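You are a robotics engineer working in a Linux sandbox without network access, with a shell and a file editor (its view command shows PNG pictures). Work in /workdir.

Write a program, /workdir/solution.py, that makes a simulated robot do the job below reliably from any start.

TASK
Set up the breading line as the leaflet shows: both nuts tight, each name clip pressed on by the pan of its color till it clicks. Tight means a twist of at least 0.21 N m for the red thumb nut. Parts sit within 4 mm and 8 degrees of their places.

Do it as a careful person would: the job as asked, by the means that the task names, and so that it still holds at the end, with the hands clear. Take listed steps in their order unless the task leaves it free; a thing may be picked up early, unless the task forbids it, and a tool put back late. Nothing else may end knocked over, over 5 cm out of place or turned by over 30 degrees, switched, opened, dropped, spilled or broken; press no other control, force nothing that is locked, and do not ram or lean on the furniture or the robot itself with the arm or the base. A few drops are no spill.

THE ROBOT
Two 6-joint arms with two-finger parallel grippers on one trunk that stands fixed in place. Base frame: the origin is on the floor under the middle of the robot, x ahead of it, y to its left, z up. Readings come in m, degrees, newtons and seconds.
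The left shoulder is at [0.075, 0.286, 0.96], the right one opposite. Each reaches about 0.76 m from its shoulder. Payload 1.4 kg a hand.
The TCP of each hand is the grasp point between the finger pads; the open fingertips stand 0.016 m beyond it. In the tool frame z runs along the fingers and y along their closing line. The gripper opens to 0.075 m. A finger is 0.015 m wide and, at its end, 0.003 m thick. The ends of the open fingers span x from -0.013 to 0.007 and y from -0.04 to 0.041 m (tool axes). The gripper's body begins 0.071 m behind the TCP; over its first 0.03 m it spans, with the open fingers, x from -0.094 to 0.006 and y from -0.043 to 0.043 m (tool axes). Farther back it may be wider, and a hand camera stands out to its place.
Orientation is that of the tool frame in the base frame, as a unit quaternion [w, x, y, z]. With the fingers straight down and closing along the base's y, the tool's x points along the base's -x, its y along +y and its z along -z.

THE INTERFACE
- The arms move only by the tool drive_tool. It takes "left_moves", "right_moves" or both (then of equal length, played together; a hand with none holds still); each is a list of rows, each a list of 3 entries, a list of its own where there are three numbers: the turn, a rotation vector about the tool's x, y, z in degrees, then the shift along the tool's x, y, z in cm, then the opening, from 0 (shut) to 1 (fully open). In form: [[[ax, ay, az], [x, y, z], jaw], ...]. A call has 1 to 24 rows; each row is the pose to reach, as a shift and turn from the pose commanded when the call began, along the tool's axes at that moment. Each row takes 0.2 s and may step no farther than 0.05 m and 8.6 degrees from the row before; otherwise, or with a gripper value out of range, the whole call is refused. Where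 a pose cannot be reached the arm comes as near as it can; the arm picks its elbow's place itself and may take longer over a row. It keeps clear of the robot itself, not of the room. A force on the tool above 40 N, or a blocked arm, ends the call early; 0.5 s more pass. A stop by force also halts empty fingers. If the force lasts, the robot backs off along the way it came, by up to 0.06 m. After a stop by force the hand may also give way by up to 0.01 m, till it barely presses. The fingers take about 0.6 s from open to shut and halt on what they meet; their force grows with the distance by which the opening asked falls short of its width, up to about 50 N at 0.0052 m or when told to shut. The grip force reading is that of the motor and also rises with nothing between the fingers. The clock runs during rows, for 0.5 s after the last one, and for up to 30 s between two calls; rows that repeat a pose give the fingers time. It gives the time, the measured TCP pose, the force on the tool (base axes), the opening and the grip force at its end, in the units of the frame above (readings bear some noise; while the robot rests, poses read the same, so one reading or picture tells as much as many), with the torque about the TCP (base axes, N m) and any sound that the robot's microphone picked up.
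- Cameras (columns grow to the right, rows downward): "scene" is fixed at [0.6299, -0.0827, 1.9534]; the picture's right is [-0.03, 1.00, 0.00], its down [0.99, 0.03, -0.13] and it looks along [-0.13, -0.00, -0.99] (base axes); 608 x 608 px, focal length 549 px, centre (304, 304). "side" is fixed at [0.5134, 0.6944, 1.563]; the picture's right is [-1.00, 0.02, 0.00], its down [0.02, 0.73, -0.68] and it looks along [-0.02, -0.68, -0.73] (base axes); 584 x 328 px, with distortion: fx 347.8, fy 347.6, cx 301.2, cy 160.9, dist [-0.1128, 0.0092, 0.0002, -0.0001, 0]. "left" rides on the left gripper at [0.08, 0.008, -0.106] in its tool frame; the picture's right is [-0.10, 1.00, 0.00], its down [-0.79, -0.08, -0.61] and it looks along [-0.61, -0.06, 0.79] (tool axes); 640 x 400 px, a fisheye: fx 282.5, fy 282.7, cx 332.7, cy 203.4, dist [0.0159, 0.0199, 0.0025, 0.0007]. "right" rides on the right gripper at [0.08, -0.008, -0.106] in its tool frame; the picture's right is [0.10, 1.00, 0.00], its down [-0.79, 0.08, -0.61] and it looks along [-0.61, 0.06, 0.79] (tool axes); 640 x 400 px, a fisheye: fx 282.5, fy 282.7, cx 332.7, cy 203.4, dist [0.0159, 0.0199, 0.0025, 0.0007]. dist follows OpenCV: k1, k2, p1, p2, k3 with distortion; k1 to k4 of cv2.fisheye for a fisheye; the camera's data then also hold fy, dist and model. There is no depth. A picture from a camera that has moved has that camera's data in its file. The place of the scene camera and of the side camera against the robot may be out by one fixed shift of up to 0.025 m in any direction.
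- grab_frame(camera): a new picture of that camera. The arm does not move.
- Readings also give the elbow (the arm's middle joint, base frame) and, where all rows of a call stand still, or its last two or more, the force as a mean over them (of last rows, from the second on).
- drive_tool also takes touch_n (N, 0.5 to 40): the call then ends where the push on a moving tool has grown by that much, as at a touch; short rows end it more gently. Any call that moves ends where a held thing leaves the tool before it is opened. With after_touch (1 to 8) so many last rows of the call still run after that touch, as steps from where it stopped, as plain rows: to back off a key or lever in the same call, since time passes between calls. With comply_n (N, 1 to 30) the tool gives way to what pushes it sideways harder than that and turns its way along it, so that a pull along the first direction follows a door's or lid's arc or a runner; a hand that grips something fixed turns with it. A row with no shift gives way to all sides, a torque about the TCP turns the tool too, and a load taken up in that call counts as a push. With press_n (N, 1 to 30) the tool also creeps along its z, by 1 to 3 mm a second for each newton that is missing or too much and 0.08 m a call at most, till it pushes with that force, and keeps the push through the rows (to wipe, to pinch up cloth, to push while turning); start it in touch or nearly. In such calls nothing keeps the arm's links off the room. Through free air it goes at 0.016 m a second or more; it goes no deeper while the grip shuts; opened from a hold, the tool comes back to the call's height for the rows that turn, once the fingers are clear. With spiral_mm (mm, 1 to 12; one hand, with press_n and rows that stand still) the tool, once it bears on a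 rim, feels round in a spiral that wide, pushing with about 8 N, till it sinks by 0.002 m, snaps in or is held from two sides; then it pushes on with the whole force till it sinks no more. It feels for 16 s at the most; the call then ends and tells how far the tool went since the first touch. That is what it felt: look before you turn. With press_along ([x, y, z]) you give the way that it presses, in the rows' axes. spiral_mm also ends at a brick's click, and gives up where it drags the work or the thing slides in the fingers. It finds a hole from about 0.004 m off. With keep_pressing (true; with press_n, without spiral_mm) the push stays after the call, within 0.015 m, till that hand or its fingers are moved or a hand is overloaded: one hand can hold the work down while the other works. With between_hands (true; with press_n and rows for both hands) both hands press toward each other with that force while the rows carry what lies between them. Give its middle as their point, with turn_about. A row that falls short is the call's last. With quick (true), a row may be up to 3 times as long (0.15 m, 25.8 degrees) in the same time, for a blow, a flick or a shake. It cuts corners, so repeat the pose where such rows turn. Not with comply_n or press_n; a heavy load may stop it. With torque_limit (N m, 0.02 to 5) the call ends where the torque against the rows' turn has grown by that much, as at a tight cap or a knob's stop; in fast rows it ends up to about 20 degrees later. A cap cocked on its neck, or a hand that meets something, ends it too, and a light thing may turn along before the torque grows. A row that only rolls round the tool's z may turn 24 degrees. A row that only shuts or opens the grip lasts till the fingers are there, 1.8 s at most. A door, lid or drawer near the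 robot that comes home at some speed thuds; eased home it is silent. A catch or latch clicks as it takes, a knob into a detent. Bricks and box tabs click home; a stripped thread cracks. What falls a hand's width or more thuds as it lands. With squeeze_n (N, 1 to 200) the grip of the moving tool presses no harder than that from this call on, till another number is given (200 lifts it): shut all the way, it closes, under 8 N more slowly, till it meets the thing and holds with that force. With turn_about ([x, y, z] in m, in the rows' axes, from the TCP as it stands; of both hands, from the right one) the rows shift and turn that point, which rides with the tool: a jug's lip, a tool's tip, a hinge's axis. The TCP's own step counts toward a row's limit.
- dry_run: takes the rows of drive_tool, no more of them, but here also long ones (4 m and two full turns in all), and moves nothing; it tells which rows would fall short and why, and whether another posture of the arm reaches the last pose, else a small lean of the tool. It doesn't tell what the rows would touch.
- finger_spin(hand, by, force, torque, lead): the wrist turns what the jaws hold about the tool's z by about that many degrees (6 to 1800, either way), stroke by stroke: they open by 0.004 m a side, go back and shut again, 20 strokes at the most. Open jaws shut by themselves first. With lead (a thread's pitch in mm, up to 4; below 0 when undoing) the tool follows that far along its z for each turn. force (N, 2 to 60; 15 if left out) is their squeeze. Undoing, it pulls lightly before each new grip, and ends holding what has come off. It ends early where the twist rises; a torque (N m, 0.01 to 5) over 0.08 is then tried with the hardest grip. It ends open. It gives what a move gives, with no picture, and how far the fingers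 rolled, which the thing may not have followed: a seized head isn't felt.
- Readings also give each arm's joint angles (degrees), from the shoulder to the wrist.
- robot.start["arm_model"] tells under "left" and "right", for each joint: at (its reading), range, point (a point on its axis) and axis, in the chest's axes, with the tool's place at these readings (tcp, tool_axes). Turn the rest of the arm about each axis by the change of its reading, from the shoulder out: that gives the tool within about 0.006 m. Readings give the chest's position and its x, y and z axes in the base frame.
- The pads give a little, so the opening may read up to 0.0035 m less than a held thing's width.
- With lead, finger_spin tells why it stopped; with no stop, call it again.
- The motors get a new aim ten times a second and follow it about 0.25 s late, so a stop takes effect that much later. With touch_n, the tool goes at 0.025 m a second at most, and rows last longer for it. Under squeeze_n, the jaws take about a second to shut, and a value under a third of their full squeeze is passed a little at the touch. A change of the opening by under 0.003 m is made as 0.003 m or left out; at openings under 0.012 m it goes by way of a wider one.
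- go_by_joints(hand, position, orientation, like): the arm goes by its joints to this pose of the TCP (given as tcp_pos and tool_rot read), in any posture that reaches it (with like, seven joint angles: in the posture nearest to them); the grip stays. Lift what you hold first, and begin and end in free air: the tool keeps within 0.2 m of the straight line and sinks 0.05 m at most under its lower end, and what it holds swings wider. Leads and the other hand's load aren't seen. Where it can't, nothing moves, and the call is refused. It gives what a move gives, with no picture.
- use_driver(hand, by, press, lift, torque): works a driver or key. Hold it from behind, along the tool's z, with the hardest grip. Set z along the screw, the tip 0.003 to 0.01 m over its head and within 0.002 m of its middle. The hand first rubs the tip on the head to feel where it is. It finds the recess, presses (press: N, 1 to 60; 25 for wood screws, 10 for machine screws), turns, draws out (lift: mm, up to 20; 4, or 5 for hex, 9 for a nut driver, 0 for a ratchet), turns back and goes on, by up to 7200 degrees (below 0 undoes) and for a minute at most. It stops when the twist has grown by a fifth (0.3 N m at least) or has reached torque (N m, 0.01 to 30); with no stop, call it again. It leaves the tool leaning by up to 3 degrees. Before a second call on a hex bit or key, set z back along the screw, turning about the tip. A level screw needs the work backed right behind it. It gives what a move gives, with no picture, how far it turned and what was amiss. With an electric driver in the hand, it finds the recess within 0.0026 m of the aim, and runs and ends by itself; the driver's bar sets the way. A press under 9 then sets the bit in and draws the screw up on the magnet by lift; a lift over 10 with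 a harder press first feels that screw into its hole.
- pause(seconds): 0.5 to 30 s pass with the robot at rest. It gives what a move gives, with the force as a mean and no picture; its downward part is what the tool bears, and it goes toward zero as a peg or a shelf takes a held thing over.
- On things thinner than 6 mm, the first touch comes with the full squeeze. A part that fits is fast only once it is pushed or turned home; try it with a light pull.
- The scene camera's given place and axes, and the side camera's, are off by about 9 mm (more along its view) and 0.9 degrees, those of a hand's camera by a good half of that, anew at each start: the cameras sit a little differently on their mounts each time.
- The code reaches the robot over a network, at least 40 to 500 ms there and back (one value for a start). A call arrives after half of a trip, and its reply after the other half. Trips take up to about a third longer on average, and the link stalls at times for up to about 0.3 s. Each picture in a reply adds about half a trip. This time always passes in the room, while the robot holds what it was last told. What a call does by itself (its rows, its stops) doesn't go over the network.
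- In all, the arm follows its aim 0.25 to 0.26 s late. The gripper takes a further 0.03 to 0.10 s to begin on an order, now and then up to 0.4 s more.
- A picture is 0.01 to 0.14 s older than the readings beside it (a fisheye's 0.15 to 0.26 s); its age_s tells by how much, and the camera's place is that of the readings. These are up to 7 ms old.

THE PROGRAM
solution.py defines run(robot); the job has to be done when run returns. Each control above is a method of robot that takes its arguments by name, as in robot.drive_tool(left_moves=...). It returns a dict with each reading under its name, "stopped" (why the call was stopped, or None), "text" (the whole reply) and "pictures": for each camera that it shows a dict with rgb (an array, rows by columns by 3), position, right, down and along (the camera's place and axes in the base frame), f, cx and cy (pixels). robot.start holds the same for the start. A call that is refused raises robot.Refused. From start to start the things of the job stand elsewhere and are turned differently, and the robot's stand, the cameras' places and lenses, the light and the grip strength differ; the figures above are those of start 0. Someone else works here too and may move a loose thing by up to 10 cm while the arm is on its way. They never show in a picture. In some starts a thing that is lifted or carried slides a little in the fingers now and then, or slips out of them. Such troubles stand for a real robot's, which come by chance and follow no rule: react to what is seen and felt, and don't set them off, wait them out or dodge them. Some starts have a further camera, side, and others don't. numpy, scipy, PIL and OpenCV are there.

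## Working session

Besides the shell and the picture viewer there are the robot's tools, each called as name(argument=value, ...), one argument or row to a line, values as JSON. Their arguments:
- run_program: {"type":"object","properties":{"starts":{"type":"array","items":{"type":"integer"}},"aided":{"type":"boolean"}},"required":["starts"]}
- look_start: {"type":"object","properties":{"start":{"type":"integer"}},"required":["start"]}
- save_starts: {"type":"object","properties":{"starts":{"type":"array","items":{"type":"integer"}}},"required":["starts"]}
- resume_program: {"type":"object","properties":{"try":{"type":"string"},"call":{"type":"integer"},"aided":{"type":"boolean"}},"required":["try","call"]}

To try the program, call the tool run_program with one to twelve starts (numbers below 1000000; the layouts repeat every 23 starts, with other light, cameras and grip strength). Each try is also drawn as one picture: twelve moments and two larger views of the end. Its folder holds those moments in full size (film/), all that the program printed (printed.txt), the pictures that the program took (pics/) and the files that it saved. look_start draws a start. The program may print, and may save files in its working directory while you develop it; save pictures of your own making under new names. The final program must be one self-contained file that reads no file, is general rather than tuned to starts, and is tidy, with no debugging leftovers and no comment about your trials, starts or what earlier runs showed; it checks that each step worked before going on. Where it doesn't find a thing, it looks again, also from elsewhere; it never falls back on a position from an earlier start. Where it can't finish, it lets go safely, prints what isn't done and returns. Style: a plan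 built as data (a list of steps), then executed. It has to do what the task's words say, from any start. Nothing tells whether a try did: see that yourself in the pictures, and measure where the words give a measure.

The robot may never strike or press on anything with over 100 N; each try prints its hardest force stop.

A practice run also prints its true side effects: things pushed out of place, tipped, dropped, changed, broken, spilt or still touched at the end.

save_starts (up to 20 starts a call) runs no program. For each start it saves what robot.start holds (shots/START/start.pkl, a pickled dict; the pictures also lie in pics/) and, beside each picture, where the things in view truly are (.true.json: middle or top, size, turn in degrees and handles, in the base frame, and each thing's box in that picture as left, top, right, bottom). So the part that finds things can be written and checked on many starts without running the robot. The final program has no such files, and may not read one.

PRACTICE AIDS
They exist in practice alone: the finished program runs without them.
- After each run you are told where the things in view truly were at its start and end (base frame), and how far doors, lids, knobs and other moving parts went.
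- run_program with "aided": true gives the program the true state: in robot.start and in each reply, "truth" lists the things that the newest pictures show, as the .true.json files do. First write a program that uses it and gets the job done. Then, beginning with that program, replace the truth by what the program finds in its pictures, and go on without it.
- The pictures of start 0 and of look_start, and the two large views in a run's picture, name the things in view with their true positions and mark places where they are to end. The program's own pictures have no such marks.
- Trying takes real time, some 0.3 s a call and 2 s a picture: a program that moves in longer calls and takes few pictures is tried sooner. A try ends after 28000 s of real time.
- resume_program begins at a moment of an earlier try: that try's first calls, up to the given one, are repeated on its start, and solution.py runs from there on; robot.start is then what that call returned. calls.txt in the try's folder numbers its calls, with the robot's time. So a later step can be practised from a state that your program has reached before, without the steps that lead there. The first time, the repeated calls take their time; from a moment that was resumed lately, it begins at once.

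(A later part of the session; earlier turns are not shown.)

```bash
cd /workdir && cat src/h_find.py src/i_world.py src/j_terrain.py src/j_u_lost.py
```

```text
# ---------------------------------------------------------------- finding parts anywhere on the table

CELL = 0.003
GROUND = np.stack(np.meshgrid(np.arange(0.17, 0.95, CELL), np.arange(-0.8, 0.8, CELL), indexing="ij"), -1)


def outside(kind, points):
    """How far points, given in a part's own x and y, lie outside its outline."""
    if kind.period == 0:
        return length(points) - kind.outline[0, 1]
    return np.maximum(kind.outline[:, 0] - points, points - kind.outline[:, 1]).max(-1)


def likeness(tints, colour):
    """From 0 to 1, how well tints agree with a colour."""
    brightness, chroma, wanted = tints[..., 0], tints[..., 1:], np.array(colour[1:])
    if length(wanted) < 0.1:
        return np.clip(brightness / (0.6 * colour[0]) - 0.3, 0, 1) * np.exp(-(length(chroma - wanted) / 0.16) ** 2)
    along = chroma @ unit(wanted)
    across = length(chroma - along[..., None] * unit(wanted))
    return np.clip(1.6 * along / length(wanted) - 0.2, 0, 1) * np.exp(-(across / (0.3 * along.clip(0.2))) ** 2)


def correlate(image, pattern):
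    return cv2.filter2D(image.astype(np.float32), -1, pattern.astype(np.float32), borderType=cv2.BORDER_CONSTANT)


class Chart:
    """A picture redrawn as seen from above, to search for parts by their colour and outline."""

    def __init__(self, view, camera):
        self.view, self.camera = view, camera
        colours, shown = self.layer(TABLE)
        middle = shown & (np.abs(GROUND[..., 0] - 0.58) < 0.2) & (np.abs(GROUND[..., 1]) < 0.6)
        self.table = np.median(colours[middle], 0)

    def layer(self, height):
        return self.view.from_above(self.camera, np.dstack([GROUND, np.full(GROUND.shape[:2], height)]))

    def against_table(self, colours):
        red, green, blue = np.moveaxis(np.log((colours.clip(0) + 4) / (self.table + 4)), -1, 0)
        return np.dstack([(red + green + blue) / 3, red - green, green - blue])

    def tints(self, height):
        colours, shown = self.layer(height)
        return self.against_table(colours) * shown[..., None]

    def covered(self, shape, at, height):
        """Which cells of the layer at this height a part covers in the picture."""
        eye, points = self.camera[:3, 3], apply(at, shape.points)
        spots = eye[:2] + (points[:, :2] - eye[:2]) * ((eye[2] - height) / (eye[2] - points[:, 2:]))
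        cells = ((spots - GROUND[0, 0]) / CELL).round().astype(np.int32)[:, ::-1]
        return cv2.fillConvexPoly(np.zeros(GROUND.shape[:2], np.uint8), cv2.convexHull(cells), 1) > 0

    def colour_scores(self, kind, colour, tints, free, yaws):
        """For each yaw and each cell, how well the colours there suit a part's outline."""
        inner = likeness(tints, colour) * free
        strange = (1 - np.exp(-(length(tints * (0.3, 1, 1)) / 0.15) ** 2)) * free
        bands = [(inner, -1, 0, 1), (np.maximum(inner, 0.5 * strange), 0.003, 0.014, -1)]
        if kind is CUP:
            glint = tints[..., 0] * free
            bands = [(glint, -0.004, 0.001, 1), (glint, -0.012, -0.005, -0.5), (glint, 0.003, 0.008, -0.5),
                     (strange, -1, 0.02, -0.5)]
        half = int(length(np.abs(kind.outline).max(1)) / CELL) + 8
        cells = np.stack(np.mgrid[-half:half + 1, -half:half + 1], -1) * CELL
        scores = np.zeros((len(yaws), *inner.shape), np.float32)
        for score, yaw in zip(scores, yaws):
            beyond = outside(kind, cells @ rot_z(yaw)[:2, :2])
            for image, low, high, weight in bands:
                band = (beyond > low) & (beyond <= high)
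                score += correlate(image, band * (weight / band.sum()))
        return scores

    def edge_scores(self, kind, tints, free, yaws):
        """For each yaw and each cell, how well the edges there suit those of a part's top.
        Directions are squared as complex numbers, so that an edge counts whichever side of it is brighter."""
        shape, slope = kind.shape, np.dstack(np.gradient(tints[..., 0])) @ (1, 1j)
        edges = gaussian_filter(slope ** 2 / (np.abs(slope) ** 2 + 0.03 ** 2) * free, 1)
        top, half = np.abs(shape.points[:, 2] - kind.face_height) < 1e-4, int(length(shape.points).max() / CELL) + 1
        scores = np.zeros((len(yaws), *edges.shape), np.float32)
        for score, yaw in zip(scores, yaws):
            points, steps = (values[top] @ rot_z(yaw)[:2].T for values in (shape.points, shape.steps))
            pattern = np.zeros((2 * half + 1,) * 2, complex)
            np.add.at(pattern, tuple((points / CELL + half).round().astype(int).T), -(unit(steps) @ (1, 1j)) ** 2)
            score += (correlate(edges.real, pattern.real) + correlate(edges.imag, pattern.imag)) / top.sum()
        return scores

    def candidates(self, kind, colour, others, count=4):
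        """Likely poses of a part that stands on the table among others, the best first, each with its score."""
        height = TABLE + kind.face_height
        tints, yaws = self.tints(height), np.arange(0, max(kind.period, 1), {FRAME: 2, GUARD: 6}.get(kind, 12))
        free = ~np.any([self.covered(*other, height) for other in others] + [tints[..., 0] == 0], 0)
        scores = 0 if kind is FRAME else self.colour_scores(kind, colour, tints, free, yaws)
        scores += self.edge_scores(kind, tints, free, yaws) if kind in (FRAME, CUP) else 0
        best, found = scores.max(0), []
        for _ in range(count):
            cell = np.unravel_index(best.argmax(), best.shape)
            found.append((flat_pose(*GROUND[cell], yaws[scores[:, cell[0], cell[1]].argmax()]), best[cell]))
            best[length(GROUND - GROUND[cell]) < 0.03] = -9
        return found

    def find(self, kind, colour, others, camera_doubt=np.zeros(6)):
        """The best fit of a part among its candidates: its pose, a mark of up to 1, and the camera's pose."""
        results, found = [], self.candidates(kind, colour, others)
        for at, score in found:
            if score < found[0][1] - 0.3:
                break
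            for start in [at, kind.turned_round(at)][:1 + (kind.period == 360)]:
                body = Body("part", kind.shape, start, spread(5, 0.3, 0.2, 5 * (kind.period > 0)))
                fit = Fit(self.view, self.camera, np.diag(camera_doubt ** 2), [body]).solve(NEAR)
                results.append((body.pose, 0.7 * body.agreement + 0.3 * score, fit.camera))
        return max(results, key=lambda result: result[1])

    def find_leaflet(self, frame):
        """The leaflet, which stands somewhere behind the frame, by its outline."""
        x, y = apply(frame, (*FRAME.outline.mean(1), 0))[:2]
        starts = itertools.product((0.19, 0.25), (-0.12, 0, 0.12), (-102, -90, -78))
        sheets = [Body("leaflet", LEAFLET, flat_pose(x + ahead, y + aside, yaw), spread(25, 1, 0.7, 4))
                  for ahead, aside, yaw in starts]
        return max(sheets, key=lambda sheet: Fit(self.view, self.camera, np.zeros((6, 6)), [sheet]).solve(NEAR).score)


# ---------------------------------------------------------------- what is where

SURVEYED = spread(3, 0.3, 0.2, 2)
RESTING = spread(0.25, 0.05, 0.03, 0.12)
SLIPPING = spread(0.1, 0.4, 0.3, 0.2)
SEEN, WELL_SEEN, IN_VIEW = 0.3, 0.55, 12


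class Part(Body):
    def __init__(self, name, kind, colour):
        super().__init__(name, kind.shape, None, SURVEYED)
        self.kind, self.colour = kind, colour
        self.holder = self.in_hand = self.seat = self.refuge = self.lost_at = None
        self.askew = self.hemmed = False
        self.mark, self.moves, self.touch_ups = 1.0, 0, 0
        self.tight, self.stalls, self.twists, self.slips = False, 0, [], []
        self.mishaps = {hand: np.zeros(len(kind.grasps)) for hand in SIDE}
        if kind is not FRAME:
            self.cov[6:, 6:] = np.diag((0.5 * MM / np.abs(kind.shape.bounds).max(0)) ** 2)

    def loosen(self, slide, pivot):
        """Sets the doubt about a held part to how far it may have slid and pivoted between the pads."""
        tool = self.pose @ inverse(self.in_hand)
        lever = self.pose[:3, 3] - (tool @ inverse(PINCH))[:3, 3]
        axes, wobble = tool[:3, :3].T, self.kind.wobble
        ways = np.block([[axes, 0 * axes], [np.cross(axes, lever), axes]])
        ways *= np.r_[np.array([slide, 0.4, slide]) * MM, np.array([wobble, pivot, wobble]) * DEG][:, None]
        self.doubt(ways.T @ ways)

    def refitted(self, fit, start):
        """A copy of the part, searched for by itself in the picture of a fit, far around a pose."""
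        trial = copy.copy(self)
        trial.pose, trial.cov, trial.carrier = start, self.cov.copy(), None
        if self.holder:
            trial.loosen(4, 8)
        else:
            trial.doubt(spread(6, 3, 3, 6) if self.seat or self.askew else spread(8, 0.3, 0.2, 8))
        others = [body for body in fit.bodies if body is not self]
        Fit(fit.view, fit.camera, np.zeros((6, 6)), [trial], others).solve(NEAR)
        return trial

    def lay(self, at, frame):
        """Sets the pose of a part that was lost. One that is nearly upright on the open table is taken to be so."""
        inside = outside(FRAME, apply(inverse(frame.pose), at[:3, 3])[:2]) < 0
        self.askew = inside or tilt_of(at) > 6 or at[2, 3] > TABLE + 0.006
        self.pose = at if self.askew else flat_pose(*at[:2, 3], yaw_of(at))
        self.doubt(spread(3, 3, 3, 3) if self.askew else SURVEYED)

    def adopt(self, trial):
        vars(self).update(vars(trial), carrier=self.carrier)

    @property
    def missing(self):
        """Whether the last picture had the part's place in view, and did not show it there."""
        return self.seen > IN_VIEW and self.agreement < SEEN

    def confirm(self, in_view=False):
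        if self.missing or in_view and self.seen <= IN_VIEW:
            if not (self.holder or self.seat or self.kind is FRAME):
                self.lost_at = self.pose
            raise Trouble(f"the {self.name} is not where it was expected")


class World:
    """The parts' poses, kept up to date from the scene camera and the hands' cameras."""

    def __init__(self, robot):
        self.robot = robot
        self.parts = {name: Part(name, kind, colour) for name, kind, colour in PARTS}
        self.frame = self.parts["frame"]
        self.scene_camera = self.leaflet = self.table = None
        self.troubled = False
        self.arms = [Arm(robot, hand) for hand in SIDE]

    def seated(self):
        return [part for part in self.parts.values() if part.seat]

    def loose(self):
        """The parts that stand on the table, but for the frame."""
        return [part for part in self.parts.values() if not part.carrier and part is not self.frame]

    def things(self, without=None):
        things = [(part.shape, part.pose) for part in self.parts.values() if part is not without and not part.holder]
        return things + [(LEAFLET, self.leaflet @ pose((0, -0.04, 0)))]

    def terrain(self, without=None):
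        return Terrain(self.things(without))

    def floor_room(self, poses, part, frames=()):
        """How far a part at each of the poses would be from other things, and from the frame at further poses."""
        free = np.ones(TERRAIN_SIZE, np.uint8)
        for shape, at in self.things(without=part) + [(FRAME.shape, at) for at in frames]:
            paint(free, apply(at, shape.points), 0)
        cells = cells_of(placed(poses, part.kind.footprint))
        return cv2.distanceTransform(free, cv2.DIST_L2, 3)[cells[..., 0], cells[..., 1]].min(-1) * MM

    def overhang(self, poses, part):
        """How far a part at each of the poses would stand out beyond where the table is known to be."""
        points = placed(poses, part.kind.footprint)[..., :2]
        return np.maximum(self.table[0] - points, points - self.table[1]).max((-1, -2))

    def outline_table(self):
        """The table is known to lie under the parts and between them."""
        points = np.vstack([apply(part.pose, part.kind.footprint) for part in self.parts.values()])
        self.table = np.array([points.min(0), points.max(0)])[:, :2]

    def move_frame(self, to):
        shift = to @ inverse(self.frame.pose)
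        for part in self.parts.values():
            if part is self.frame or part.carrier == "frame":
                part.pose = shift @ part.pose

    def scene_view(self):
        return View(self.robot.grab_frame(camera="scene")["pictures"]["scene"])

    def scene_fit(self):
        """The parts that are not lost, as a new picture of the scene camera shows them."""
        known = [copy.copy(part) for part in self.parts.values() if part.lost_at is None]
        return Fit(self.scene_view(), self.scene_camera, np.diag(spread(1, 1, 0.05, 0.05) ** 2), known).solve()

    def survey(self):
        """Finds all parts in the scene camera's picture, and by their sizes that camera's height."""
        view = self.scene_view()
        self.frame.pose, _, camera = Chart(view, view.stated).find(FRAME, STEEL, [], spread(0, 20, 0, 0))
        chart = Chart(view, camera)
        self.leaflet = chart.find_leaflet(self.frame.pose).pose
        self.find_loose(chart)
        for part in self.parts.values():
            part.doubt(spread(8, 0.2, 0.1, 2))
        fit = Fit(view, camera, np.diag(spread(0, 6, 0.4, 0) ** 2), list(self.parts.values())).solve()
        self.scene_camera = fit.camera
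        for part in self.parts.values():
            part.doubt(SURVEYED)
        self.frame.doubt(RESTING)
        self.outline_table()

    def find_loose(self, chart):
        others = [(LEAFLET, self.leaflet)] + [(part.shape, part.pose) for part in self.parts.values() if part not in self.loose()]
        for part in self.loose():
            found, part.mark, _ = chart.find(part.kind, part.colour, others)
            if part.kind is GUARD and part.pose is not None and found[:3, 0] @ part.pose[:3, 0] < 0:
                found = GUARD.turned_round(found)
            if part.pose is None or part.mark > 0.35 and not part.kind.alike(found, part.pose):
                part.pose = found
            part.doubt(SURVEYED)
            others.append((part.shape, part.pose))

    def survey_again(self):
        """Finds the frame and the loose parts anew, since any of them may have been moved."""
        view = self.scene_view()
        chart = Chart(view, self.scene_camera)
        frame, *riders = (Body(part.name, part.shape, part.pose, RESTING, part.carrier)
                          for part in self.parts.values() if part not in self.loose())
        frame.doubt(spread(8, 0.2, 0.1, 4))
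        Fit(view, self.scene_camera, np.zeros((6, 6)), [frame, *riders]).solve(NEAR)
        self.move_frame(frame.pose if frame.agreement > SEEN else chart.find(FRAME, STEEL, [])[0])
        self.frame.doubt(SURVEYED)
        for part in self.parts.values():
            if part.carrier and not part.seat:
                part.doubt(spread(10, 0.3, 0.2, 5))
        self.find_loose(chart)

    def look(self, arm, target=None):
        """Updates the arm's true pose and the parts' from a picture of the hand's camera.
        With a target the fit searches widely, and for that part once more if it is held or not well seen."""
        view = arm.picture()
        mask_gripper(view, arm.mount, arm.opening)
        camera, cov, _ = arm.camera_belief()
        bodies = [part for part in self.parts.values() if part.holder in (None, arm) and part.lost_at is None]
        for part in bodies:
            part.cov[:6, :6] += np.diag((SLIPPING if part.holder else RESTING) ** 2)
            if part.holder:
                part.move_to(camera @ inverse(arm.mount) @ part.in_hand)
        fit = Fit(view, camera, cov, bodies)
        fit.state[:6] = gap(arm.tool @ arm.mount, camera)
        fit.solve(NEAR_AND_FAR if target else ())
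        arm.learn_camera(fit.camera, fit.cov[:6, :6])
        if target and target is not self.frame and (target.holder or target.agreement < WELL_SEEN):
            trial = target.refitted(fit, target.pose)
            if trial.agreement > target.agreement + 0.7 / np.sqrt(trial.seen + 1) and trial.matched > target.matched:
                target.adopt(trial)
        if arm.load:
            arm.load.in_hand = inverse(arm.tool) @ arm.load.pose
        return fit


# ---------------------------------------------------------------- keeping the hand clear

MARGINS = (1, 2, 3, 5, 7, 10, 14, 20)
TERRAIN_ORIGIN, TERRAIN_SIZE, HEIGHT_STEP = np.array([-0.1, -0.95]), (1200, 1900), 0.1 * MM


def cells_of(points):
    cells = ((points[..., :2] - TERRAIN_ORIGIN) / MM + 0.5).astype(np.int32)
    return cells.clip(0, np.subtract(TERRAIN_SIZE, 1))


def paint(image, points, value):
    """Fills the convex hull of points on a map with cells of 1 mm."""
    return cv2.fillConvexPoly(image, cv2.convexHull(cells_of(points)[:, ::-1].astype(np.int32)), value)


class Terrain:
    """The height of what stands on the table, grown sideways by each of the margins."""

    def __init__(self, things):
        tops = []
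        for shape, at in things:
            solids = [list(itertools.product(*box)) for box in np.stack([shape.low, shape.high], -1)]
            solids += [np.vstack([ring(x, y, z, radius) for z in ends]) for x, y, radius, *ends in shape.posts]
            tops += [apply(at, corners) for corners in solids]
        heights = np.zeros(TERRAIN_SIZE, np.uint16)
        for corners in sorted(tops, key=lambda corners: corners[:, 2].max()):
            paint(heights, corners, round((corners[:, 2].max() - TABLE) / HEIGHT_STEP))
        self.layers = np.empty((len(MARGINS), *TERRAIN_SIZE), np.uint16)
        for layer, step in zip(self.layers, np.diff((0, *MARGINS))):
            layer[:] = heights = cv2.dilate(heights, cv2.getStructuringElement(cv2.MORPH_ELLIPSE, (2 * step + 1,) * 2))

    def headroom(self, poses, cloud, extra=0):
        """For each pose, how high a cloud stays over the terrain, with its margins so many levels wider."""
        points, levels = placed(poses, cloud[0]), cloud[1]
        cells = cells_of(points)
        ground = self.layers[np.minimum(levels + extra, len(MARGINS) - 1), cells[..., 0], cells[..., 1]]
        return (points[..., 2] - TABLE - ground * HEIGHT_STEP - levels * MM).min(-1)


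SIGHT_LINE = np.linspace((0.018, 0, -0.017), (0.068, 0, -0.089), 25), np.zeros(25, int)


@functools.cache
def hand_cloud(opening_mm):
    """Points on the gripper and its camera, with the level of margin that each needs."""
    pieces = [*gripper_pieces(opening_mm * MM), *(np.array(list(itertools.product(*box))) * MM for box in CAMERA)]
    points = np.vstack([fill(corners, count) for corners, count in zip(pieces, (6, 4, 4, 3) * 2 + (7, 4, 3, 4))])
    points = points[np.unique((points / 0.003).round(), axis=0, return_index=True)[1]]
    return points, np.digitize(-points[:, 2], np.array([0, 15, 35, 55]) * MM)


# ---------------------------------------------------------------- a part that may lie any way up

BLURS = (9, 6, 4, 2.5, 1.5)
RESTING_FACES = [rot_x(90), rot_x(-90), rot_y(90), rot_y(-90), rot_x(180)]


class Clues:
    """What a picture tells of a lost part: edges and patches of its colour that no other part accounts for."""

    def __init__(self, fit, part):
        view, self.into_camera = fit.view, inverse(fit.camera)
        colour = (likeness(Chart(view, fit.camera).against_table(view.smooth), part.colour) - 0.5) * view.usable
        for other in fit.bodies:
            if other.seen and length(np.subtract(other.colour, part.colour)) < 0.2:
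                pixels = view.project(apply(self.into_camera @ other.pose, other.shape.points))
                cv2.fillConvexPoly(colour, cv2.convexHull(pixels.round().astype(np.int32)), 0)
        fit.blank_others(part)
        slope = np.stack(np.gradient(np.sqrt(view.smooth + 20), axis=(1, 0)), -1) @ (1, 1j)
        edges = (slope ** 2).sum(-1) / ((np.abs(slope) ** 2).sum(-1) + 0.25 ** 2) * view.usable
        self.view, self.scale = view, view.focal[0] * MM / length((self.into_camera @ part.lost_at)[:3, 3])
        self.maps = {blur: (gaussian_filter(edges, blur * self.scale) * np.hypot(blur * self.scale, 1),
                            gaussian_filter(colour, blur * self.scale / 2)) for blur in BLURS}

    def scores(self, poses, points, steps, blur):
        """How well the edge samples of the part suit the picture, blurred by so many mm, at each of the poses."""
        def read(image, pixels):
            column, row = np.moveaxis((pixels + 0.5).astype(int).clip(0, np.subtract(image.shape[::-1], 1)), -1, 0)
            return image[row, column]

        inner = 0.8 * points + 0.2 * points.mean(0)
        pixels, onward, inside = (self.view.project(placed(self.into_camera @ poses, cloud))
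                                  for cloud in (points, points + unit(steps) * MM, inner))
        along = (onward - pixels) @ (1, 1j)
        edges, colour = self.maps[blur]
        across = -(read(edges, pixels) * along.conj() ** 2).real / (np.abs(along) + 1e-9) / self.scale
        return (across + 0.6 * read(colour, inside)).mean(-1)


def likeliest_pose(terrain, part, clues, places):
    """The pose of a lost part that best suits the clues, at rest on the terrain near one of some places."""
    random, shape = np.random.default_rng(len(clues)), part.shape
    pick = random.permutation(len(shape.points))[:90]
    points, steps, middle = shape.points[pick], shape.steps[pick], shape.bounds.mean(0)
    cloud = shape.points[::1 + len(shape.points) // 150]
    cloud = cloud, np.zeros(len(cloud), int)

    def posed(middles, rotations):
        poses = np.tile(np.eye(4), (len(middles), 1, 1))
        poses[:, :3, :3], poses[:, :3, 3] = rotations, middles - rotations @ middle
        return poses

    def turns(vectors):
        return Rotation.from_rotvec(vectors).as_matrix()

    def scores(poses, blur):
        afloat = np.minimum(np.abs(terrain.headroom(poses, cloud)) / 0.015, 1)
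        return np.mean([view.scores(poses, points, steps, blur) for view in clues], 0) - 0.1 * afloat

    found, count = [], 4000
    for place, width in places:
        tips = turns(random.normal(0, 22 * DEG, (count, 3)) * (1, 1, 0) * (random.random((count, 1)) < 0.7))
        tips[:count // 8] = np.resize(RESTING_FACES, (count // 8, 3, 3))
        poses = posed(place + random.normal(0, width, (count, 3)), turns(np.outer(random.uniform(0, 7, count), EZ)) @ tips)
        poses[:, 2, 3] -= terrain.headroom(poses, cloud)
        found.append(poses[np.argsort(-scores(poses, BLURS[0]))[:12]])
    best = np.vstack([[part.pose], *found])
    for blur in np.repeat(BLURS, 3):
        draws = random.normal(0, 0.7 * blur * MM, (len(best), 4000 // len(best), 6))
        draws[:, 0] = 0
        starts, flat = best.repeat(draws.shape[1], 0), draws.reshape(-1, 6)
        poses = posed(placed(starts, middle[None])[:, 0] + flat[:, :3],
                      turns(flat[:, 3:] / length(points - middle).mean()) @ starts[:, :3, :3])
        marks = scores(poses, blur).reshape(len(best), -1)
        best = poses.reshape(len(best), -1, 4, 4)[np.arange(len(best)), marks.argmax(1)]
        best = best[np.argsort(-marks.max(1))[:int(0.8 * len(best)) + 1]]
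    return best[0]
```

```bash
cd /workdir && cat src/k_choose.py
```

```text
# ---------------------------------------------------------------- choosing arms, grasps and places

FINGER_ROOM, RELEASE_ROOM = 0.012, 0.007
HANDLING_COST, TOWING_COST, MISHAP_COST = 4, 2, 3
# Where a part can stand on the frame's deck for a while: x, y, yaw and a cost.
DECK_SPOTS = {GUARD: [(x, y * step, yaw, abs(y)) for x, step in ((-143, 35), (-52.5, 60), (52.5, 60), (175, 60))
                      for y in (-1, 0, 1) for yaw in (-90, 90)],
              NUT: [(x, -94, 0, 2) for x in (-52.5, 52.5)]}
STROKE_HEADINGS, STROKE_PITCHES = np.arange(-270, 270, 6), (0, 15, 28, 35, 41, 46, 50)
STROKE_HEIGHT, STROKE_OPENING, LONGEST_STROKE = 0.0155, 0.037, 90
STROKES = np.array([[hand_pose(EZ * STROKE_HEIGHT, heading, pitch) for heading in STROKE_HEADINGS]
                    for pitch in STROKE_PITCHES])
FRICTION_RADIUS = 0.19
# The robot's own body ends at this x and z; balls about the hand keep clear of it.
BODY_EDGE = np.array([0.166, 0.851])
HAND_BALLS = np.array([[-0.044, 0, -0.055, 0.065], [-0.044, 0, -0.122, 0.052], [0.08, 0, -0.106, 0.015]])

Way = collections.namedtuple("Way", "cost arm grasp twist spot")
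Tow = collections.namedtuple("Tow", "arm grasp shift frames blockers")


def reach_cost(arm, tools):
    """How awkward it is for the arm to come down to each of the poses; infinite where it cannot."""
    balls = placed(tools, HAND_BALLS[:, :3])[..., ::2]
    apart = (length(np.maximum(balls - BODY_EDGE, 0)) - HAND_BALLS[:, 3]).min(-1)
    cost = np.where(apart > 0.018, np.exp(3 - apart / 0.01), np.inf)
    for height in (0, 0.04):
        joints, spare = arm.joints_for(tools + np.outer((0, 0, height, 0), (0, 0, 0, 1)))
        room = np.minimum(joints - JOINT_RANGE[:, 0], JOINT_RANGE[:, 1] - joints).min(-1)
        room = np.minimum(room, joints[..., 1] + 30)
        cost = cost + np.where((spare > 0.004) & (room > 5), np.exp(1 - spare / 0.012) + np.exp(1 - room / 8), np.inf)
    return cost


def clearance_cost(terrain, tools, openings):
    """How tight it is around the gripper and its camera's view at each of the poses; infinite where it would touch."""
    openings = np.broadcast_to(np.minimum(openings, FULL_OPENING) / MM, tools.shape[:-2]).round().ravel()
    flat, cost = tools.reshape(-1, 4, 4), np.full(len(openings), np.inf)
    for opening, first in itertools.product(set(openings), range(0, len(flat), 1000)):
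        clear = first + np.flatnonzero(openings[first:first + 1000] == opening)
        for extra, price in enumerate((3, 1.2, 0.4, 0)):
            clear = clear[terrain.headroom(flat[clear], hand_cloud(opening), extra) > 0.5 * MM]
            cost[clear] = price
    return (cost + 3 * (terrain.headroom(flat, SIGHT_LINE) < 0)).reshape(tools.shape[:-2])


def tool_costs(arms, terrain, tools, openings, wanted=True):
    """For each arm, the cost of having its hand at each of the poses."""
    costs = np.where(wanted, [reach_cost(arm, tools) for arm in arms], np.inf)
    usable = np.isfinite(costs).any(0)
    costs[:, usable] += clearance_cost(terrain, tools[usable], np.broadcast_to(openings, usable.shape)[usable])
    return costs


def finger_room(twist):
    return FINGER_ROOM + np.abs(twist) * 0.6 * MM


def terrain_later(world, part, frame):
    """The terrain by the time of a part's turn, with the frame at this pose and the seats before it taken."""
    earlier = itertools.takewhile(lambda seat: part.name not in seat.names, SEATS)
    things = [(seat.kind.shape, frame @ seat.pose) for seat in earlier] + [(FRAME.shape, frame)]
    return Terrain(things + [(other.shape, other.pose) for other in world.loose() if other is not part])


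def pick_costs(world, part, terrain=None):
    """The cost of taking a part from where it is, by arm, grasp and twist."""
    kind, twists = part.kind, np.array(TWISTS)
    tools = part.pose @ kind.approaches
    turned = tools @ inverse(kind.grasps)[:, None]
    free = world.floor_room(turned, part) > 0
    free &= kind.period > 0 and not (part.carrier or part.askew)
    openings = kind.widths[:, None] + finger_room(twists)
    costs = tool_costs(world.arms, terrain or world.terrain(part if part.askew else None), tools, openings, free | (twists == 0))
    if part.askew:
        upright = flat_pose(0.5, 0, 0, TABLE + 0.2)
        costs += clearance_cost(Terrain([(part.shape, upright)]), upright @ kind.approaches, openings)
    mishaps = np.array([part.mishaps[arm.hand] for arm in world.arms])
    return costs + (kind.costs + MISHAP_COST * mishaps)[..., None] + np.abs(twists) / 6


def seat_costs(world, seat, frame, also=()):
    """The cost of letting a part go at a seat, by arm and grasp, were the frame at this pose and more seats taken."""
    kind, shift = seat.kind, frame @ inverse(world.frame.pose)
    terrain = Terrain([(other.shape, shift @ other.pose) for other in [world.frame] + world.seated()]
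                      + [(other.kind.shape, frame @ other.pose) for other in also])
    costs = tool_costs(world.arms, terrain, frame @ seat.goals[:, None] @ kind.grasps, kind.widths + seat.room)
    return kind.any_turn((costs + seat.prices[:, None]).min(1)) + seat.steepness


def free_spots(world, part, tow):
    """Poses where a part could stand for a while: as they are now, as they are after a tow, and their costs."""
    def room_at(spots):
        rooms = [world.floor_room(spots, part, tow.frames if tow else ())]
        rooms += [outside(other.kind, placed(inverse(other.pose) @ spots, part.kind.footprint)[..., :2]).min(-1) - 0.1
                  for other in world.loose() if other.hemmed and other is not part]
        return np.min(rooms, 0) * (world.overhang(spots, part) < 0)

    spots = np.array([flat_pose(x, y, 0) for x, y in np.vstack(GROUND[::6, ::6])])
    spots = np.vstack([spots @ pose(rotation=rot_z(yaw)) for yaw in range(0, part.kind.period or 1, 30)])
    room = batched(room_at, spots, 3000)
    free = room > 0.008
    now = later = spots[free]
    costs = 2.5 * np.exp(-room[free] / 0.02)
    terrain, sole = world.terrain(part), (part.kind.footprint + 0.012 * EZ, np.full(len(part.kind.footprint), 4))
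    towing_hand = apply(FRAME.grasps[tow.grasp] if tow else pose(EZ), hand_cloud(60)[0])
    for x, y, yaw, cost in DECK_SPOTS.get(part.kind, ()):
        at = flat_pose(x * MM, y * MM, yaw, DECK * MM)
        clear = part.shape.distance(apply(inverse(at), towing_hand)).min() > 0.02
        if clear and (part.kind is GUARD or not tow) and terrain.headroom(world.frame.pose @ at, sole) > 0:
            later = np.vstack([later, [(tow.frames[-1] if tow else world.frame.pose) @ at]])
            now, costs = np.vstack([now, [world.frame.pose @ at]]), np.r_[costs, cost]
    return now, later, costs + 2 * length(now[:, :2, 3] - part.pose[:2, 3]) + HANDLING_COST


def best_way(world, costs, spot=None):
    arm, grasp, twist = np.unravel_index(costs.argmin(), costs.shape)
    return Way(costs.min(), world.arms[arm], grasp, twist, spot)


def way_by_spot(world, part, picks, seats, tow=None):
    """The best way to a spot from which the part can go on to its seat, after the tow if there is one."""
    kind, openings = part.kind, part.kind.widths + FINGER_ROOM
    now, later, costs = free_spots(world, part, tow)
    terrains = world.terrain(part), terrain_later(world, part, tow.frames[-1]) if tow else world.terrain(part)

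    def totals(down, up):
        up = up + kind.costs
        onward = np.minimum((up + seats[:, None]).min((0, 2)), up.min((0, 2)) + 5 * HANDLING_COST)
        return kind.any_turn(down), onward + (kind.any_turn(down) + picks.min(-1)[:, None]).min((0, 2))

    def bounds_at(spots):
        return totals(*[np.array([reach_cost(arm, spots[:, k, None] @ kind.grasps) for arm in world.arms]) for k in (0, 1)])[1]

    best = Way(np.inf, None, 0, 0, None)
    if len(now):
        bounds = costs + batched(bounds_at, np.stack([now, later], 1), 100)
        for batch in np.array_split(bounds.argsort(), len(now) // 30 + 1)[:12]:
            if bounds[batch[0]] >= best.cost:
                break
            down, total = totals(*[tool_costs(world.arms, terrain, at[batch, None] @ kind.grasps, openings)
                                   for terrain, at in zip(terrains, (now, later))])
            k = (total + costs[batch]).argmin()
            way = best_way(world, picks + down[:, k, :, None], now[batch[k]])._replace(cost=total[k] + costs[batch[k]])
            best = min(best, way, key=lambda way: way.cost)
    return best


def way_to_seat(world, part, seat):
    """The best way for a part toward its seat: straight there, or to a spot where it is taken anew."""
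    picks, seats = pick_costs(world, part), seat_costs(world, seat, world.frame.pose)
    ways = [best_way(world, picks + seats[..., None])]
    if np.isfinite(picks.min()) and ways[0].cost > picks.min() + seats.min() + HANDLING_COST + 2:
        ways.append(way_by_spot(world, part, picks + part.moves ** 2, seats))
    return min(ways, key=lambda way: way.cost)


def hindrance(world, seat, empty):
    """How much harder the other empty seats get to reach once this one is taken."""
    costs = [[min(seat_costs(world, other, world.frame.pose, also).min(), 30) for also in ([seat], [])]
             for other in empty if other is not seat]
    return sum(after - before for after, before in costs)


def stroke_costs(costs):
    """From the costs along STROKE_HEADINGS, those of strokes by their first heading and their span."""
    costs, spans = np.minimum(costs, 1e4), np.arange(3, LONGEST_STROKE // 6 + 1)
    sums, first = np.cumsum(costs, -1), np.arange(1, len(STROKE_HEADINGS) - spans[-1])[:, None]
    means = (sums[..., first + spans] - sums[..., first - 1]) / (spans + 1)
    ends = costs[..., first] + costs[..., first + spans]
    steepness = (np.maximum(np.array(STROKE_PITCHES) - 32, 0) / 6) ** 2
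    return means + 0.3 * ends + 55 / spans + steepness[:, None, None], first[:, 0], spans


@functools.cache
def seat_tools():
    """For each seat, the hand's poses there in the frame's axes, with their costs among the parts before it."""
    frame, found = flat_pose(0.5, 0, 0), []
    things = [(FRAME.shape, frame)]
    for seat in SEATS:
        terrain, kind = Terrain(things), seat.kind
        tools = seat.goals[:, None] @ kind.grasps
        costs = clearance_cost(terrain, frame @ tools, kind.widths + seat.room) + seat.prices[:, None]
        costs += kind.costs + seat.steepness
        found.append((tools[costs < costs.min() + 16], costs[costs < costs.min() + 16]))
        if kind is NUT:
            tools = seat.pose @ STROKES
            found.append((tools, clearance_cost(terrain, frame @ tools, STROKE_OPENING)))
        things.append((kind.shape, frame @ seat.pose))
    return found


def working_costs(world, frames):
    """How awkward all the seats are to reach with the frame at each of these poses."""
    total = 0
    for tools, costs in seat_tools():
        clear = np.isfinite(costs)
        reach = np.full((len(world.arms), len(frames), *costs.shape), np.inf)
        reach[:, :, clear] = [reach_cost(arm, frames[:, None] @ tools[clear]) + costs[clear] for arm in world.arms]
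        if costs.ndim > 1:
            reach = stroke_costs(reach)[0]
        total = total + np.minimum(np.moveaxis(reach, 1, 0).reshape(len(frames), -1).min(1), 40)
    return total


def towed(frame, point, shift):
    """The frame's poses while a point of it is drawn along a straight way; it swings in behind that point."""
    frames, count = [], max(1, round(float(length(shift)) / 0.015))
    for _ in range(count):
        lever = frame[:3, :3] @ (point - (*FRAME.outline.mean(1), 0))
        swing = np.cross(lever, shift / count)[2] / (FRICTION_RADIUS ** 2 + length(lever[:2]) ** 2)
        frame = nudge(frame @ pose(point), np.r_[shift / count, 0, 0, swing]) @ pose(-point)
        frames.append(frame)
    return np.array(frames)


def tows_from(world, grips, point, longest, fixed):
    """The tows that the best of some grips at one point of the frame allow, each with its cost."""
    frame, loose = world.frame.pose, world.loose()
    own = np.flatnonzero(np.isfinite(grips).any(0))
    for reach, angle in itertools.product(np.arange(0.03, longest, 0.02), range(130, 231, 10)):
        shift = rot_z(angle) @ EX * reach
        costs = grips[:, own] + [reach_cost(arm, pose(shift) @ frame @ FRAME.grasps[own]) for arm in world.arms]
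        arm, grasp = np.unravel_index(costs.argmin(), costs.shape)
        frames = towed(frame, point, shift)
        overhang = world.overhang(frames[-1], world.frame)
        if costs.min() < 12 and overhang < 0.03:
            gaps = np.array([outside(FRAME, placed(inverse(frames) @ part.pose, part.kind.footprint)[..., :2]).min()
                             for part in loose])
            blockers = [part for part, room in zip(loose, gaps) if room < 0.004 + 0.04 * reach]
            cost = TOWING_COST + 0.5 * costs.min() + 10 * reach + np.exp(-gaps.clip(0) / 0.012).sum()
            cost += max(overhang - 0.012, 0) / 0.01
            cost += sum(HANDLING_COST * (0.3 + part.moves + part.kind.face_height / 0.05) for part in blockers)
            cost += sum(1000 for part in blockers if part in fixed)
            yield cost, Tow(world.arms[arm], own[grasp], shift, frames, blockers)


def hemmed_in(world, frame):
    """The loose parts that would get much harder to take with the frame at this pose."""
    return [part for part in world.loose()
            if outside(FRAME, apply(inverse(frame) @ part.pose, part.kind.footprint)[:, :2]).min() < 0.07
            and pick_costs(world, part, terrain_later(world, part, frame)).min() > pick_costs(world, part).min() + 6]


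def choose_tow(world, fixed):
    """How best to draw the frame to where all its seats are in reach, if at all. Parts in fixed stay.
    A frame that can be held in few places is first drawn only a little nearer."""
    grips = tool_costs(world.arms, world.terrain(), world.frame.pose @ FRAME.grasps, FRAME.widths + FINGER_ROOM)
    grips = np.where(grips + FRAME.costs < 12, grips + FRAME.costs, np.inf)
    points = (FRAME.grasps @ inverse(PINCH))[:, :3, 3].round(4)
    usable = np.unique(points[np.isfinite(grips).any(0)], axis=0)
    options = [option for point in usable for option in
               tows_from(world, np.where((points == point).all(1), grips, np.inf), point, 0.26 if len(usable) > 6 else 0.1, fixed)]
    poses = [world.frame.pose] + [tow.frames[-1] for _, tow in options]
    keys = np.round([[at[0, 3] / 0.015, at[1, 3] / 0.04, yaw_of(at) / 6] for at in poses])
    _, first, same = np.unique(keys, axis=0, return_index=True, return_inverse=True)
    working = batched(functools.partial(working_costs, world), np.array(poses)[first], 40)
    totals = 2 * working[same.ravel()] + ([0] + [cost for cost, _ in options])
    if totals.argmin() == 0:
        return None
    tow = options[totals.argmin() - 1][1]
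    tow.blockers.extend(part for part in hemmed_in(world, tow.frames[-1]) if part not in tow.blockers + fixed)
    tow.blockers.sort(key=lambda part: part.kind is GUARD)
    return tow
```

```bash
cd /workdir && cat src/l_handle.py
```

```text
# ---------------------------------------------------------------- carrying parts

ROUGH, HOVER = spread(3, 3, 3, 3), 0.004
OFFSETS = np.vstack(np.mgrid[-10:10.1:0.5, -10:10.1:0.5].T) * MM


def cloud_of(arm):
    """The cloud of the hand with what it holds."""
    points, levels = hand_cloud(round(max(arm.opening, arm.jaw) / MM))
    if arm.load:
        held = apply(arm.load.in_hand, arm.load.shape.points[::2])
        points, levels = np.vstack([points, held]), np.r_[levels, np.zeros(len(held), int)]
    return points, levels


def height_to_clear(world, arm, tool, extra=5):
    """How far the hand has to be over a pose to be clear of everything there."""
    return max(0.0, -world.terrain().headroom(tool, cloud_of(arm), extra))


def rise(world, arm, more=0.005):
    """Lifts the hand gently out of what stands around it."""
    arm.line(raised(arm.tool, height_to_clear(world, arm, arm.tool) + more), STEADY)


def travel(world, arm, goal):
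    """Goes to a true pose by the lowest way that is clear."""
    terrain, cloud, start = world.terrain(), cloud_of(arm), arm.tool
    for level in min(start[2, 3], goal[2, 3]) + np.arange(0, 0.25, 0.015):
        up, down = (arm.straight(end, raised(end, max(level - end[2, 3], 0))) for end in (start, goal))
        across = np.linspace(up[-1], down[-1], int(np.abs(up[-1] - down[-1]).max() / 1.5) + 2)
        if terrain.headroom(np.array([arm.tool_at(joints) for joints in across]), cloud, 4).min() > 0.012:
            break
    arm.follow(np.vstack([up[1:], down[::-1]]), BRISK)


def park(world, arms):
    for arm in arms:
        if np.abs(arm.joints - PARKED).max() > 10:
            travel(world, arm, arm.tool_at(PARKED))


def hover_over(world, arm, part, grasp, opening):
    """Brings the open fingers to just over a part, guided by the hand's camera."""
    park(world, [other for other in world.arms if other is not arm])
    arm.jaw = min(opening, FULL_OPENING)
    height = height_to_clear(world, arm, part.pose @ grasp)
    travel(world, arm, raised(part.pose @ grasp, height + 0.022))
    world.look(arm, part)
    part.confirm(in_view=True)
    arm.settle(raised(part.pose @ grasp, height + 0.006), SNUG * 1.5)
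    world.look(arm)
    part.confirm()
    arm.settle(raised(part.pose @ grasp, height + 0.006), SNUG * (2, 2, 3, 2, 2, 2))


def reach_for(world, arm, part, grasp, opening):
    """Brings the open fingers round a part; one that lies askew is neared along its own upright."""
    before = raised(grasp, 0.022 * part.askew)
    hover_over(world, arm, part, before, opening)
    if part.askew:
        arm.settle(part.pose @ before, SNUG * 1.5)
        world.look(arm)
        arm.settle(part.pose @ before, SNUG * 1.5)
    arm.settle(part.pose @ grasp, SNUG * 1.5)
    world.look(arm)
    part.confirm()
    arm.settle(part.pose @ grasp, SNUG * 1.2)
    if arm.tool[2, 3] > (part.pose @ grasp)[2, 3] + 0.005:
        raise Trouble(f"the fingers do not get round the {part.name}")


def shut_on(arm, part, width, squeeze=None):
    """Shuts the fingers, and makes sure that they hold something of the right width."""
    arm.grip(0, squeeze_n=squeeze or part.kind.squeeze)
    if not max(width - 0.005, 0.001) < arm.opening < width + 0.004:
        raise Trouble(f"the fingers did not close on the {part.name}")


def pick(world, part, way):
    kind, arm = part.kind, way.arm
    reach_for(world, arm, part, kind.approaches[way.grasp, way.twist], kind.widths[way.grasp] + finger_room(TWISTS[way.twist]))
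    shut_on(arm, part, kind.widths[way.grasp])
    arm.load, arm.empty_bias = part, arm.bias
    part.holder, part.carrier, part.seat, part.askew = arm, "camera", None, False
    # Shut fingers centre the part and square it up; along the pads it stays as it was seen.
    off = gap(inverse(part.pose @ kind.approaches[way.grasp, way.twist]) @ arm.tool, np.eye(4))
    part.in_hand = inverse(kind.grasps[way.grasp] @ nudge(np.eye(4), off * (1, 0, 1, 0, 1, 0)))
    part.pose = arm.tool @ part.in_hand
    part.loosen(2 if way.twist else 0.6, 2)
    arm.settle(raised(arm.tool, 0.015), ROUGH * 1.5, tries=3)
    world.look(arm, part)
    part.confirm()


def best_goal(world, arm, goals, prices, room):
    """Of some poses for the part in hand, in any of its turns, the one that suits the arm best."""
    part = arm.load
    goals = goals[:, None] @ part.kind.turns
    tools, terrain = goals @ inverse(part.in_hand), world.terrain()
    costs = np.minimum(reach_cost(arm, tools), 100) + prices[:, None]
    costs += np.minimum(clearance_cost(terrain, tools, arm.opening + room), 8)
    costs -= np.minimum(terrain.headroom(tools, hand_cloud(round((arm.opening + room) / MM))), 0) / MM
    best = np.unravel_index(costs.argmin(), costs.shape)
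    if costs[best] > 50:
        raise Trouble(f"the {part.name} cannot be put down the way it is held")
    return goals[best]


def carry_over(world, arm, goal):
    """Brings the part in hand to safely over a pose, and looks."""
    part, tool = arm.load, goal @ inverse(arm.load.in_hand)
    travel(world, arm, raised(tool, max(HOVER, height_to_clear(world, arm, tool)) + 0.015))
    part.cov[:6, :6] += np.diag((3 * SLIPPING) ** 2)
    world.look(arm, part)


def close_in(world, arm, goal, tolerance):
    """Brings the part in hand to where a short dip ends at goal(), a pose that follows from what each picture shows."""
    def tool(over):
        return pose(arm.slope() * over) @ goal() @ inverse(arm.load.in_hand)

    for over in (2 * HOVER, HOVER, HOVER, HOVER):
        arm.settle(tool(over), tolerance * (1.5 if over > HOVER else 1), tries=4)
        world.look(arm)
        if length(arm.scale(tolerance * (1, 1, 2, 1, 1, 1)) @ gap(tool(HOVER), arm.tool)) < 1.2:
            break


def let_go(world, arm, room, resting):
    """Opens the fingers, lifts them clear, and looks for the part near where it should come to rest."""
    part = arm.load
    arm.relax()
    arm.grip(max(arm.opening + room + 0.002, 0.013))
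    arm.load, arm.bias, part.holder, part.pose = None, arm.empty_bias, None, resting
    part.carrier = "frame" if resting[2, 3] > TABLE + 0.003 else None
    part.doubt(part.seat.settling if part.seat else SURVEYED)
    rise(world, arm, 0.01)
    world.look(arm, part)


def set_down(world, arm, spots, prices):
    """Stands the part in hand on the table or the frame's deck, at the best of some spots."""
    part, spot = arm.load, best_goal(world, arm, spots, prices, RELEASE_ROOM)
    carry_over(world, arm, raised(spot, 0.003))
    close_in(world, arm, lambda: raised(spot, 0.003), ROUGH)
    arm.bear(arm.straight(arm.tool, spot @ inverse(part.in_hand))[1:])
    at = arm.tool @ part.in_hand
    let_go(world, arm, RELEASE_ROOM, flat_pose(*at[:2, 3], yaw_of(at), spot[2, 3]))
    part.confirm()


def misfit(world, part, seat):
    """How far a part is from its seat: a shift and a turn in the frame's axes."""
    at = inverse(world.frame.pose) @ (part.holder.tool @ part.in_hand if part.holder else part.pose)
    miss = min((gap(at, seat.pose @ way) for way in part.kind.turns), key=lambda miss: length(miss[3:]))
    return miss * (1, 1, 1, 1, 1, part.kind.period > 0)


def held_fast(world, arm, seat):
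    """Whether the part in hand stays on its seat when it is pushed to either side."""
    joints, places = arm.joints, []
    for side in (-1, 1):
        arm.lean(joints, 3.5 * side * arm.tool[:3, 1] - 2.5 * EZ, 4)
        world.look(arm, world.frame)
        places.append(misfit(world, arm.load, seat)[:2])
    arm.lean(joints, -2.5 * EZ, 3)
    return length(places[1] - places[0]) < 3 * MM and length(places[0]) < 7 * MM


def lower_onto(arm, tool, rim, snug):
    """Lets the hand down past a rim at some height over a pose, and on to that pose.
    Into a snug seat it goes under a light push, for as long as it sinks."""
    arm.dip(arm.tool[2, 3] - tool[2, 3] - rim + 0.005)
    before = np.inf
    while snug and 0.5 * MM < (height := arm.tool[2, 3] - tool[2, 3]) < before - 0.7 * MM:
        arm.dip(0.002, push=1.5)
        before = height
    if not snug:
        arm.bear(arm.straight(arm.tool, tool)[1:])


def next_offset(world, arm, seat, misses):
    """Where the part in hand most likely seems to be when it truly is over its seat, given the offsets and heights
    at which it has met the rim. Pictures tell least about its distance, and that shows in the rim's height."""
    sight = unit(arm.load.pose[:3, 3] - (arm.tool @ arm.mount)[:3, 3]) @ world.frame.pose[:3, :3]
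    cov = np.outer(sight, sight) * (3 * MM) ** 2 + np.diag(seat.doubt ** 2)
    errors = np.c_[OFFSETS, np.full(len(OFFSETS), misses[-1][2] - seat.entry - 0.7 * MM)]
    chances = 1 / (4 + (errors @ inverse(cov) * errors).sum(1)) ** 3
    for miss in misses:
        chances *= 1 - 0.85 * np.exp(-(length(OFFSETS - miss[:2]) / seat.play) ** 2)
    return OFFSETS[chances.argmax()]


def clicked(arm):
    """Whether a catch was heard to take, and not to let go again since."""
    return max(arm.heard.rfind("snap"), arm.heard.rfind("click")) > arm.heard.rfind("pop")


def press_home(arm):
    """Pushes the clip in hand down ever harder. Tells whether it has clicked."""
    joints = arm.joints
    for push in (6, 10, 14, 18, 22, 26, 29, 32):
        arm.lean(joints, -push * EZ, 5)
        if home := clicked(arm):
            break
    arm.lean(joints, -2 * EZ, 9)
    return home


def centre(world, arm, goal):
    """Corrects the sideways drift of a part that has been lowered into a seat with play, just over goal()."""
    for _ in range(3):
        miss = gap(goal(), arm.tool @ arm.load.in_hand)
        if length(miss[:2]) < 1.3 * MM and miss[2] > -0.004:
            break
        arm.settle(raised(goal(), 0.001) @ inverse(arm.load.in_hand), spread(1, 3, 3, 2), tries=4)
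        world.look(arm)


def insert(world, arm, seat):
    """Puts the part in hand on its seat and lets it go. Where it meets the rim, it is lifted and tried a little aside."""
    part, frame = arm.load, world.frame
    local = inverse(frame.pose) @ best_goal(world, arm, frame.pose @ seat.goals, seat.prices, seat.room)
    release, rim, offset, misses = (local - seat.pose)[2, 3], seat.entry, np.zeros(2), []

    def goal(height):
        return frame.pose @ pose((*offset, height - release)) @ local

    carry_over(world, arm, goal(rim))
    for _ in range(12):
        part.confirm()
        close_in(world, arm, lambda: goal(rim), seat.tolerance)
        part.confirm()
        frame.confirm()
        arm.heard = ""
        lower_onto(arm, goal(release) @ inverse(part.in_hand), rim - release, seat.snug)
        world.look(arm, part if part.kind is GUARD else frame)
        miss = misfit(world, part, seat)[:3]
        sunk = miss[2] < (release + 0.005 if seat.entry - release > 0.008 else rim - 1.7 * MM) and length(miss[:2]) < 0.008
        if sunk and (part.kind is not NUT or held_fast(world, arm, seat)) and (part.kind is not CLIP or press_home(arm)):
            if not seat.snug:
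                offset = np.zeros(2)
                centre(world, arm, lambda: goal(release))
            turned = min(part.kind.turns, key=lambda way: length(gap(local, seat.pose @ way)[3:]))
            part.seat = seat
            return let_go(world, arm, seat.room, raised(frame.pose @ seat.pose @ turned, seat.thread))
        misses.append((*offset, miss[2]))
        rim = np.clip(np.max(misses, 0)[2], seat.entry - 0.001, seat.entry + 0.005)
        offset = next_offset(world, arm, seat, misses)
        arm.relax()
        arm.line(raised(arm.tool, max(rim + 0.005 - miss[2], 0.005)))
    raise Trouble(f"the {part.name} does not go onto its seat")


# ---------------------------------------------------------------- the frame and the nuts

THREAD_PITCH, TIGHT_TWIST = 1.2 * MM, 0.22


def tow_frame(world, tow):
    """Pinches a web of the frame's deck and draws the frame along, with no more force than it takes."""
    arm, frame = tow.arm, world.frame
    reach_for(world, arm, frame, FRAME.grasps[tow.grasp], FRAME.widths[tow.grasp] + FINGER_ROOM)
    shut_on(arm, frame, FRAME.widths[tow.grasp])
    start, held = arm.tool, inverse(frame.pose) @ arm.tool
    point = (held @ inverse(PINCH))[:3, 3]
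    way, total = unit(tow.shift), length(tow.shift)
    first, pull, trim, done = frame.pose, 8.0, np.zeros(6), 0.0
    while done < total - 0.004 and pull < 34:
        here, aim = (arm.joints_for(towed(first, point, way * far)[-1] @ held)[0] for far in (done, min(done + 0.012, total)))
        trim += 0.6 * (here - arm.joints)
        arm.lean(aim + trim, pull * way, 4)
        moved = (arm.tool @ inverse(PINCH) - start @ inverse(PINCH))[:3, 3] @ way - done
        done += moved
        pull += np.clip((0.009 - moved) / 0.005, -2, 1.5)
        world.move_frame(towed(first, point, way * done)[-1])
    arm.relax(9)
    arm.grip(FRAME.widths[tow.grasp] + FINGER_ROOM)
    for part in world.parts.values():
        if part is frame or part.carrier:
            part.doubt(spread(5, 0.2, 0.1, 4) if part is frame else SURVEYED)
    rise(world, arm, 0.04)
    world.look(arm, frame)
    frame.confirm()


def screw_down(world, nut):
    """Gives a nut some strokes down its stud. At the bottom the grip hardens till it meets enough twist."""
    tools = world.frame.pose @ nut.seat.pose @ STROKES
    costs, firsts, spans = stroke_costs(tool_costs(world.arms, world.terrain(nut), tools, STROKE_OPENING))
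    for hand, pitch in nut.slips:
        costs[hand, pitch] += MISHAP_COST
    if costs.min() > 100 or len(nut.twists) > 150:
        raise Trouble(f"the {nut.name} cannot be turned tight")
    hand, pitch, first, span = np.unravel_index(costs.argmin(), costs.shape)
    arm, stroke = world.arms[hand], STROKES[pitch, firsts[first]:firsts[first] + spans[span] + 1][::-1]

    def set_height(height):
        nut.pose = raised(world.frame.pose @ nut.seat.pose, np.clip(height, 0, nut.seat.thread))
        nut.doubt(spread(0.3, 0.7, 0.2, 0))
        return misfit(world, nut, nut.seat)[2]

    set_height(misfit(world, nut, nut.seat)[2])
    nut.slips.append((hand, pitch))
    back = stroke[len(stroke) // 2::-1]
    reach_for(world, arm, nut, back[0], STROKE_OPENING)
    height = set_height(misfit(world, nut, nut.seat)[2])
    for _ in range(16):
        if nut.stalls and len(stroke) > 9:
            stroke, back = stroke[1:-1], back[:-1]
        arm.follow(arm.joints_for(nut.pose @ back)[0][1:], STEADY)
        shut_on(arm, nut, NUT.widths[0], min(25 + 8 * nut.stalls, 200))
        arm.bear(arm.joints_for(nut.pose @ stroke)[0][1:], -EZ * (height > 0.0055), STEADY)
        nut.twists.append(arm.reply[arm.hand + "_torque"][2])
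        arm.jaw = STROKE_OPENING
        arm.relax()
        if height < 2.5 * MM:
            twists = np.array(nut.twists[-2:]) - np.median(nut.twists[:12])
            nut.stalls += twists[-1] > TIGHT_TWIST / 2
            nut.tight = twists.min() > (2 if nut.stalls < 6 else 1) * TIGHT_TWIST
        if nut.tight:
            break
        height, back = set_height(height - THREAD_PITCH * spans[span] * 6 / 360), stroke[::-1]
    nut.slips.pop()
    nut.doubt(spread(0.3, 1, 0.2, 0))
    rise(world, arm)
    world.look(arm, nut)
```

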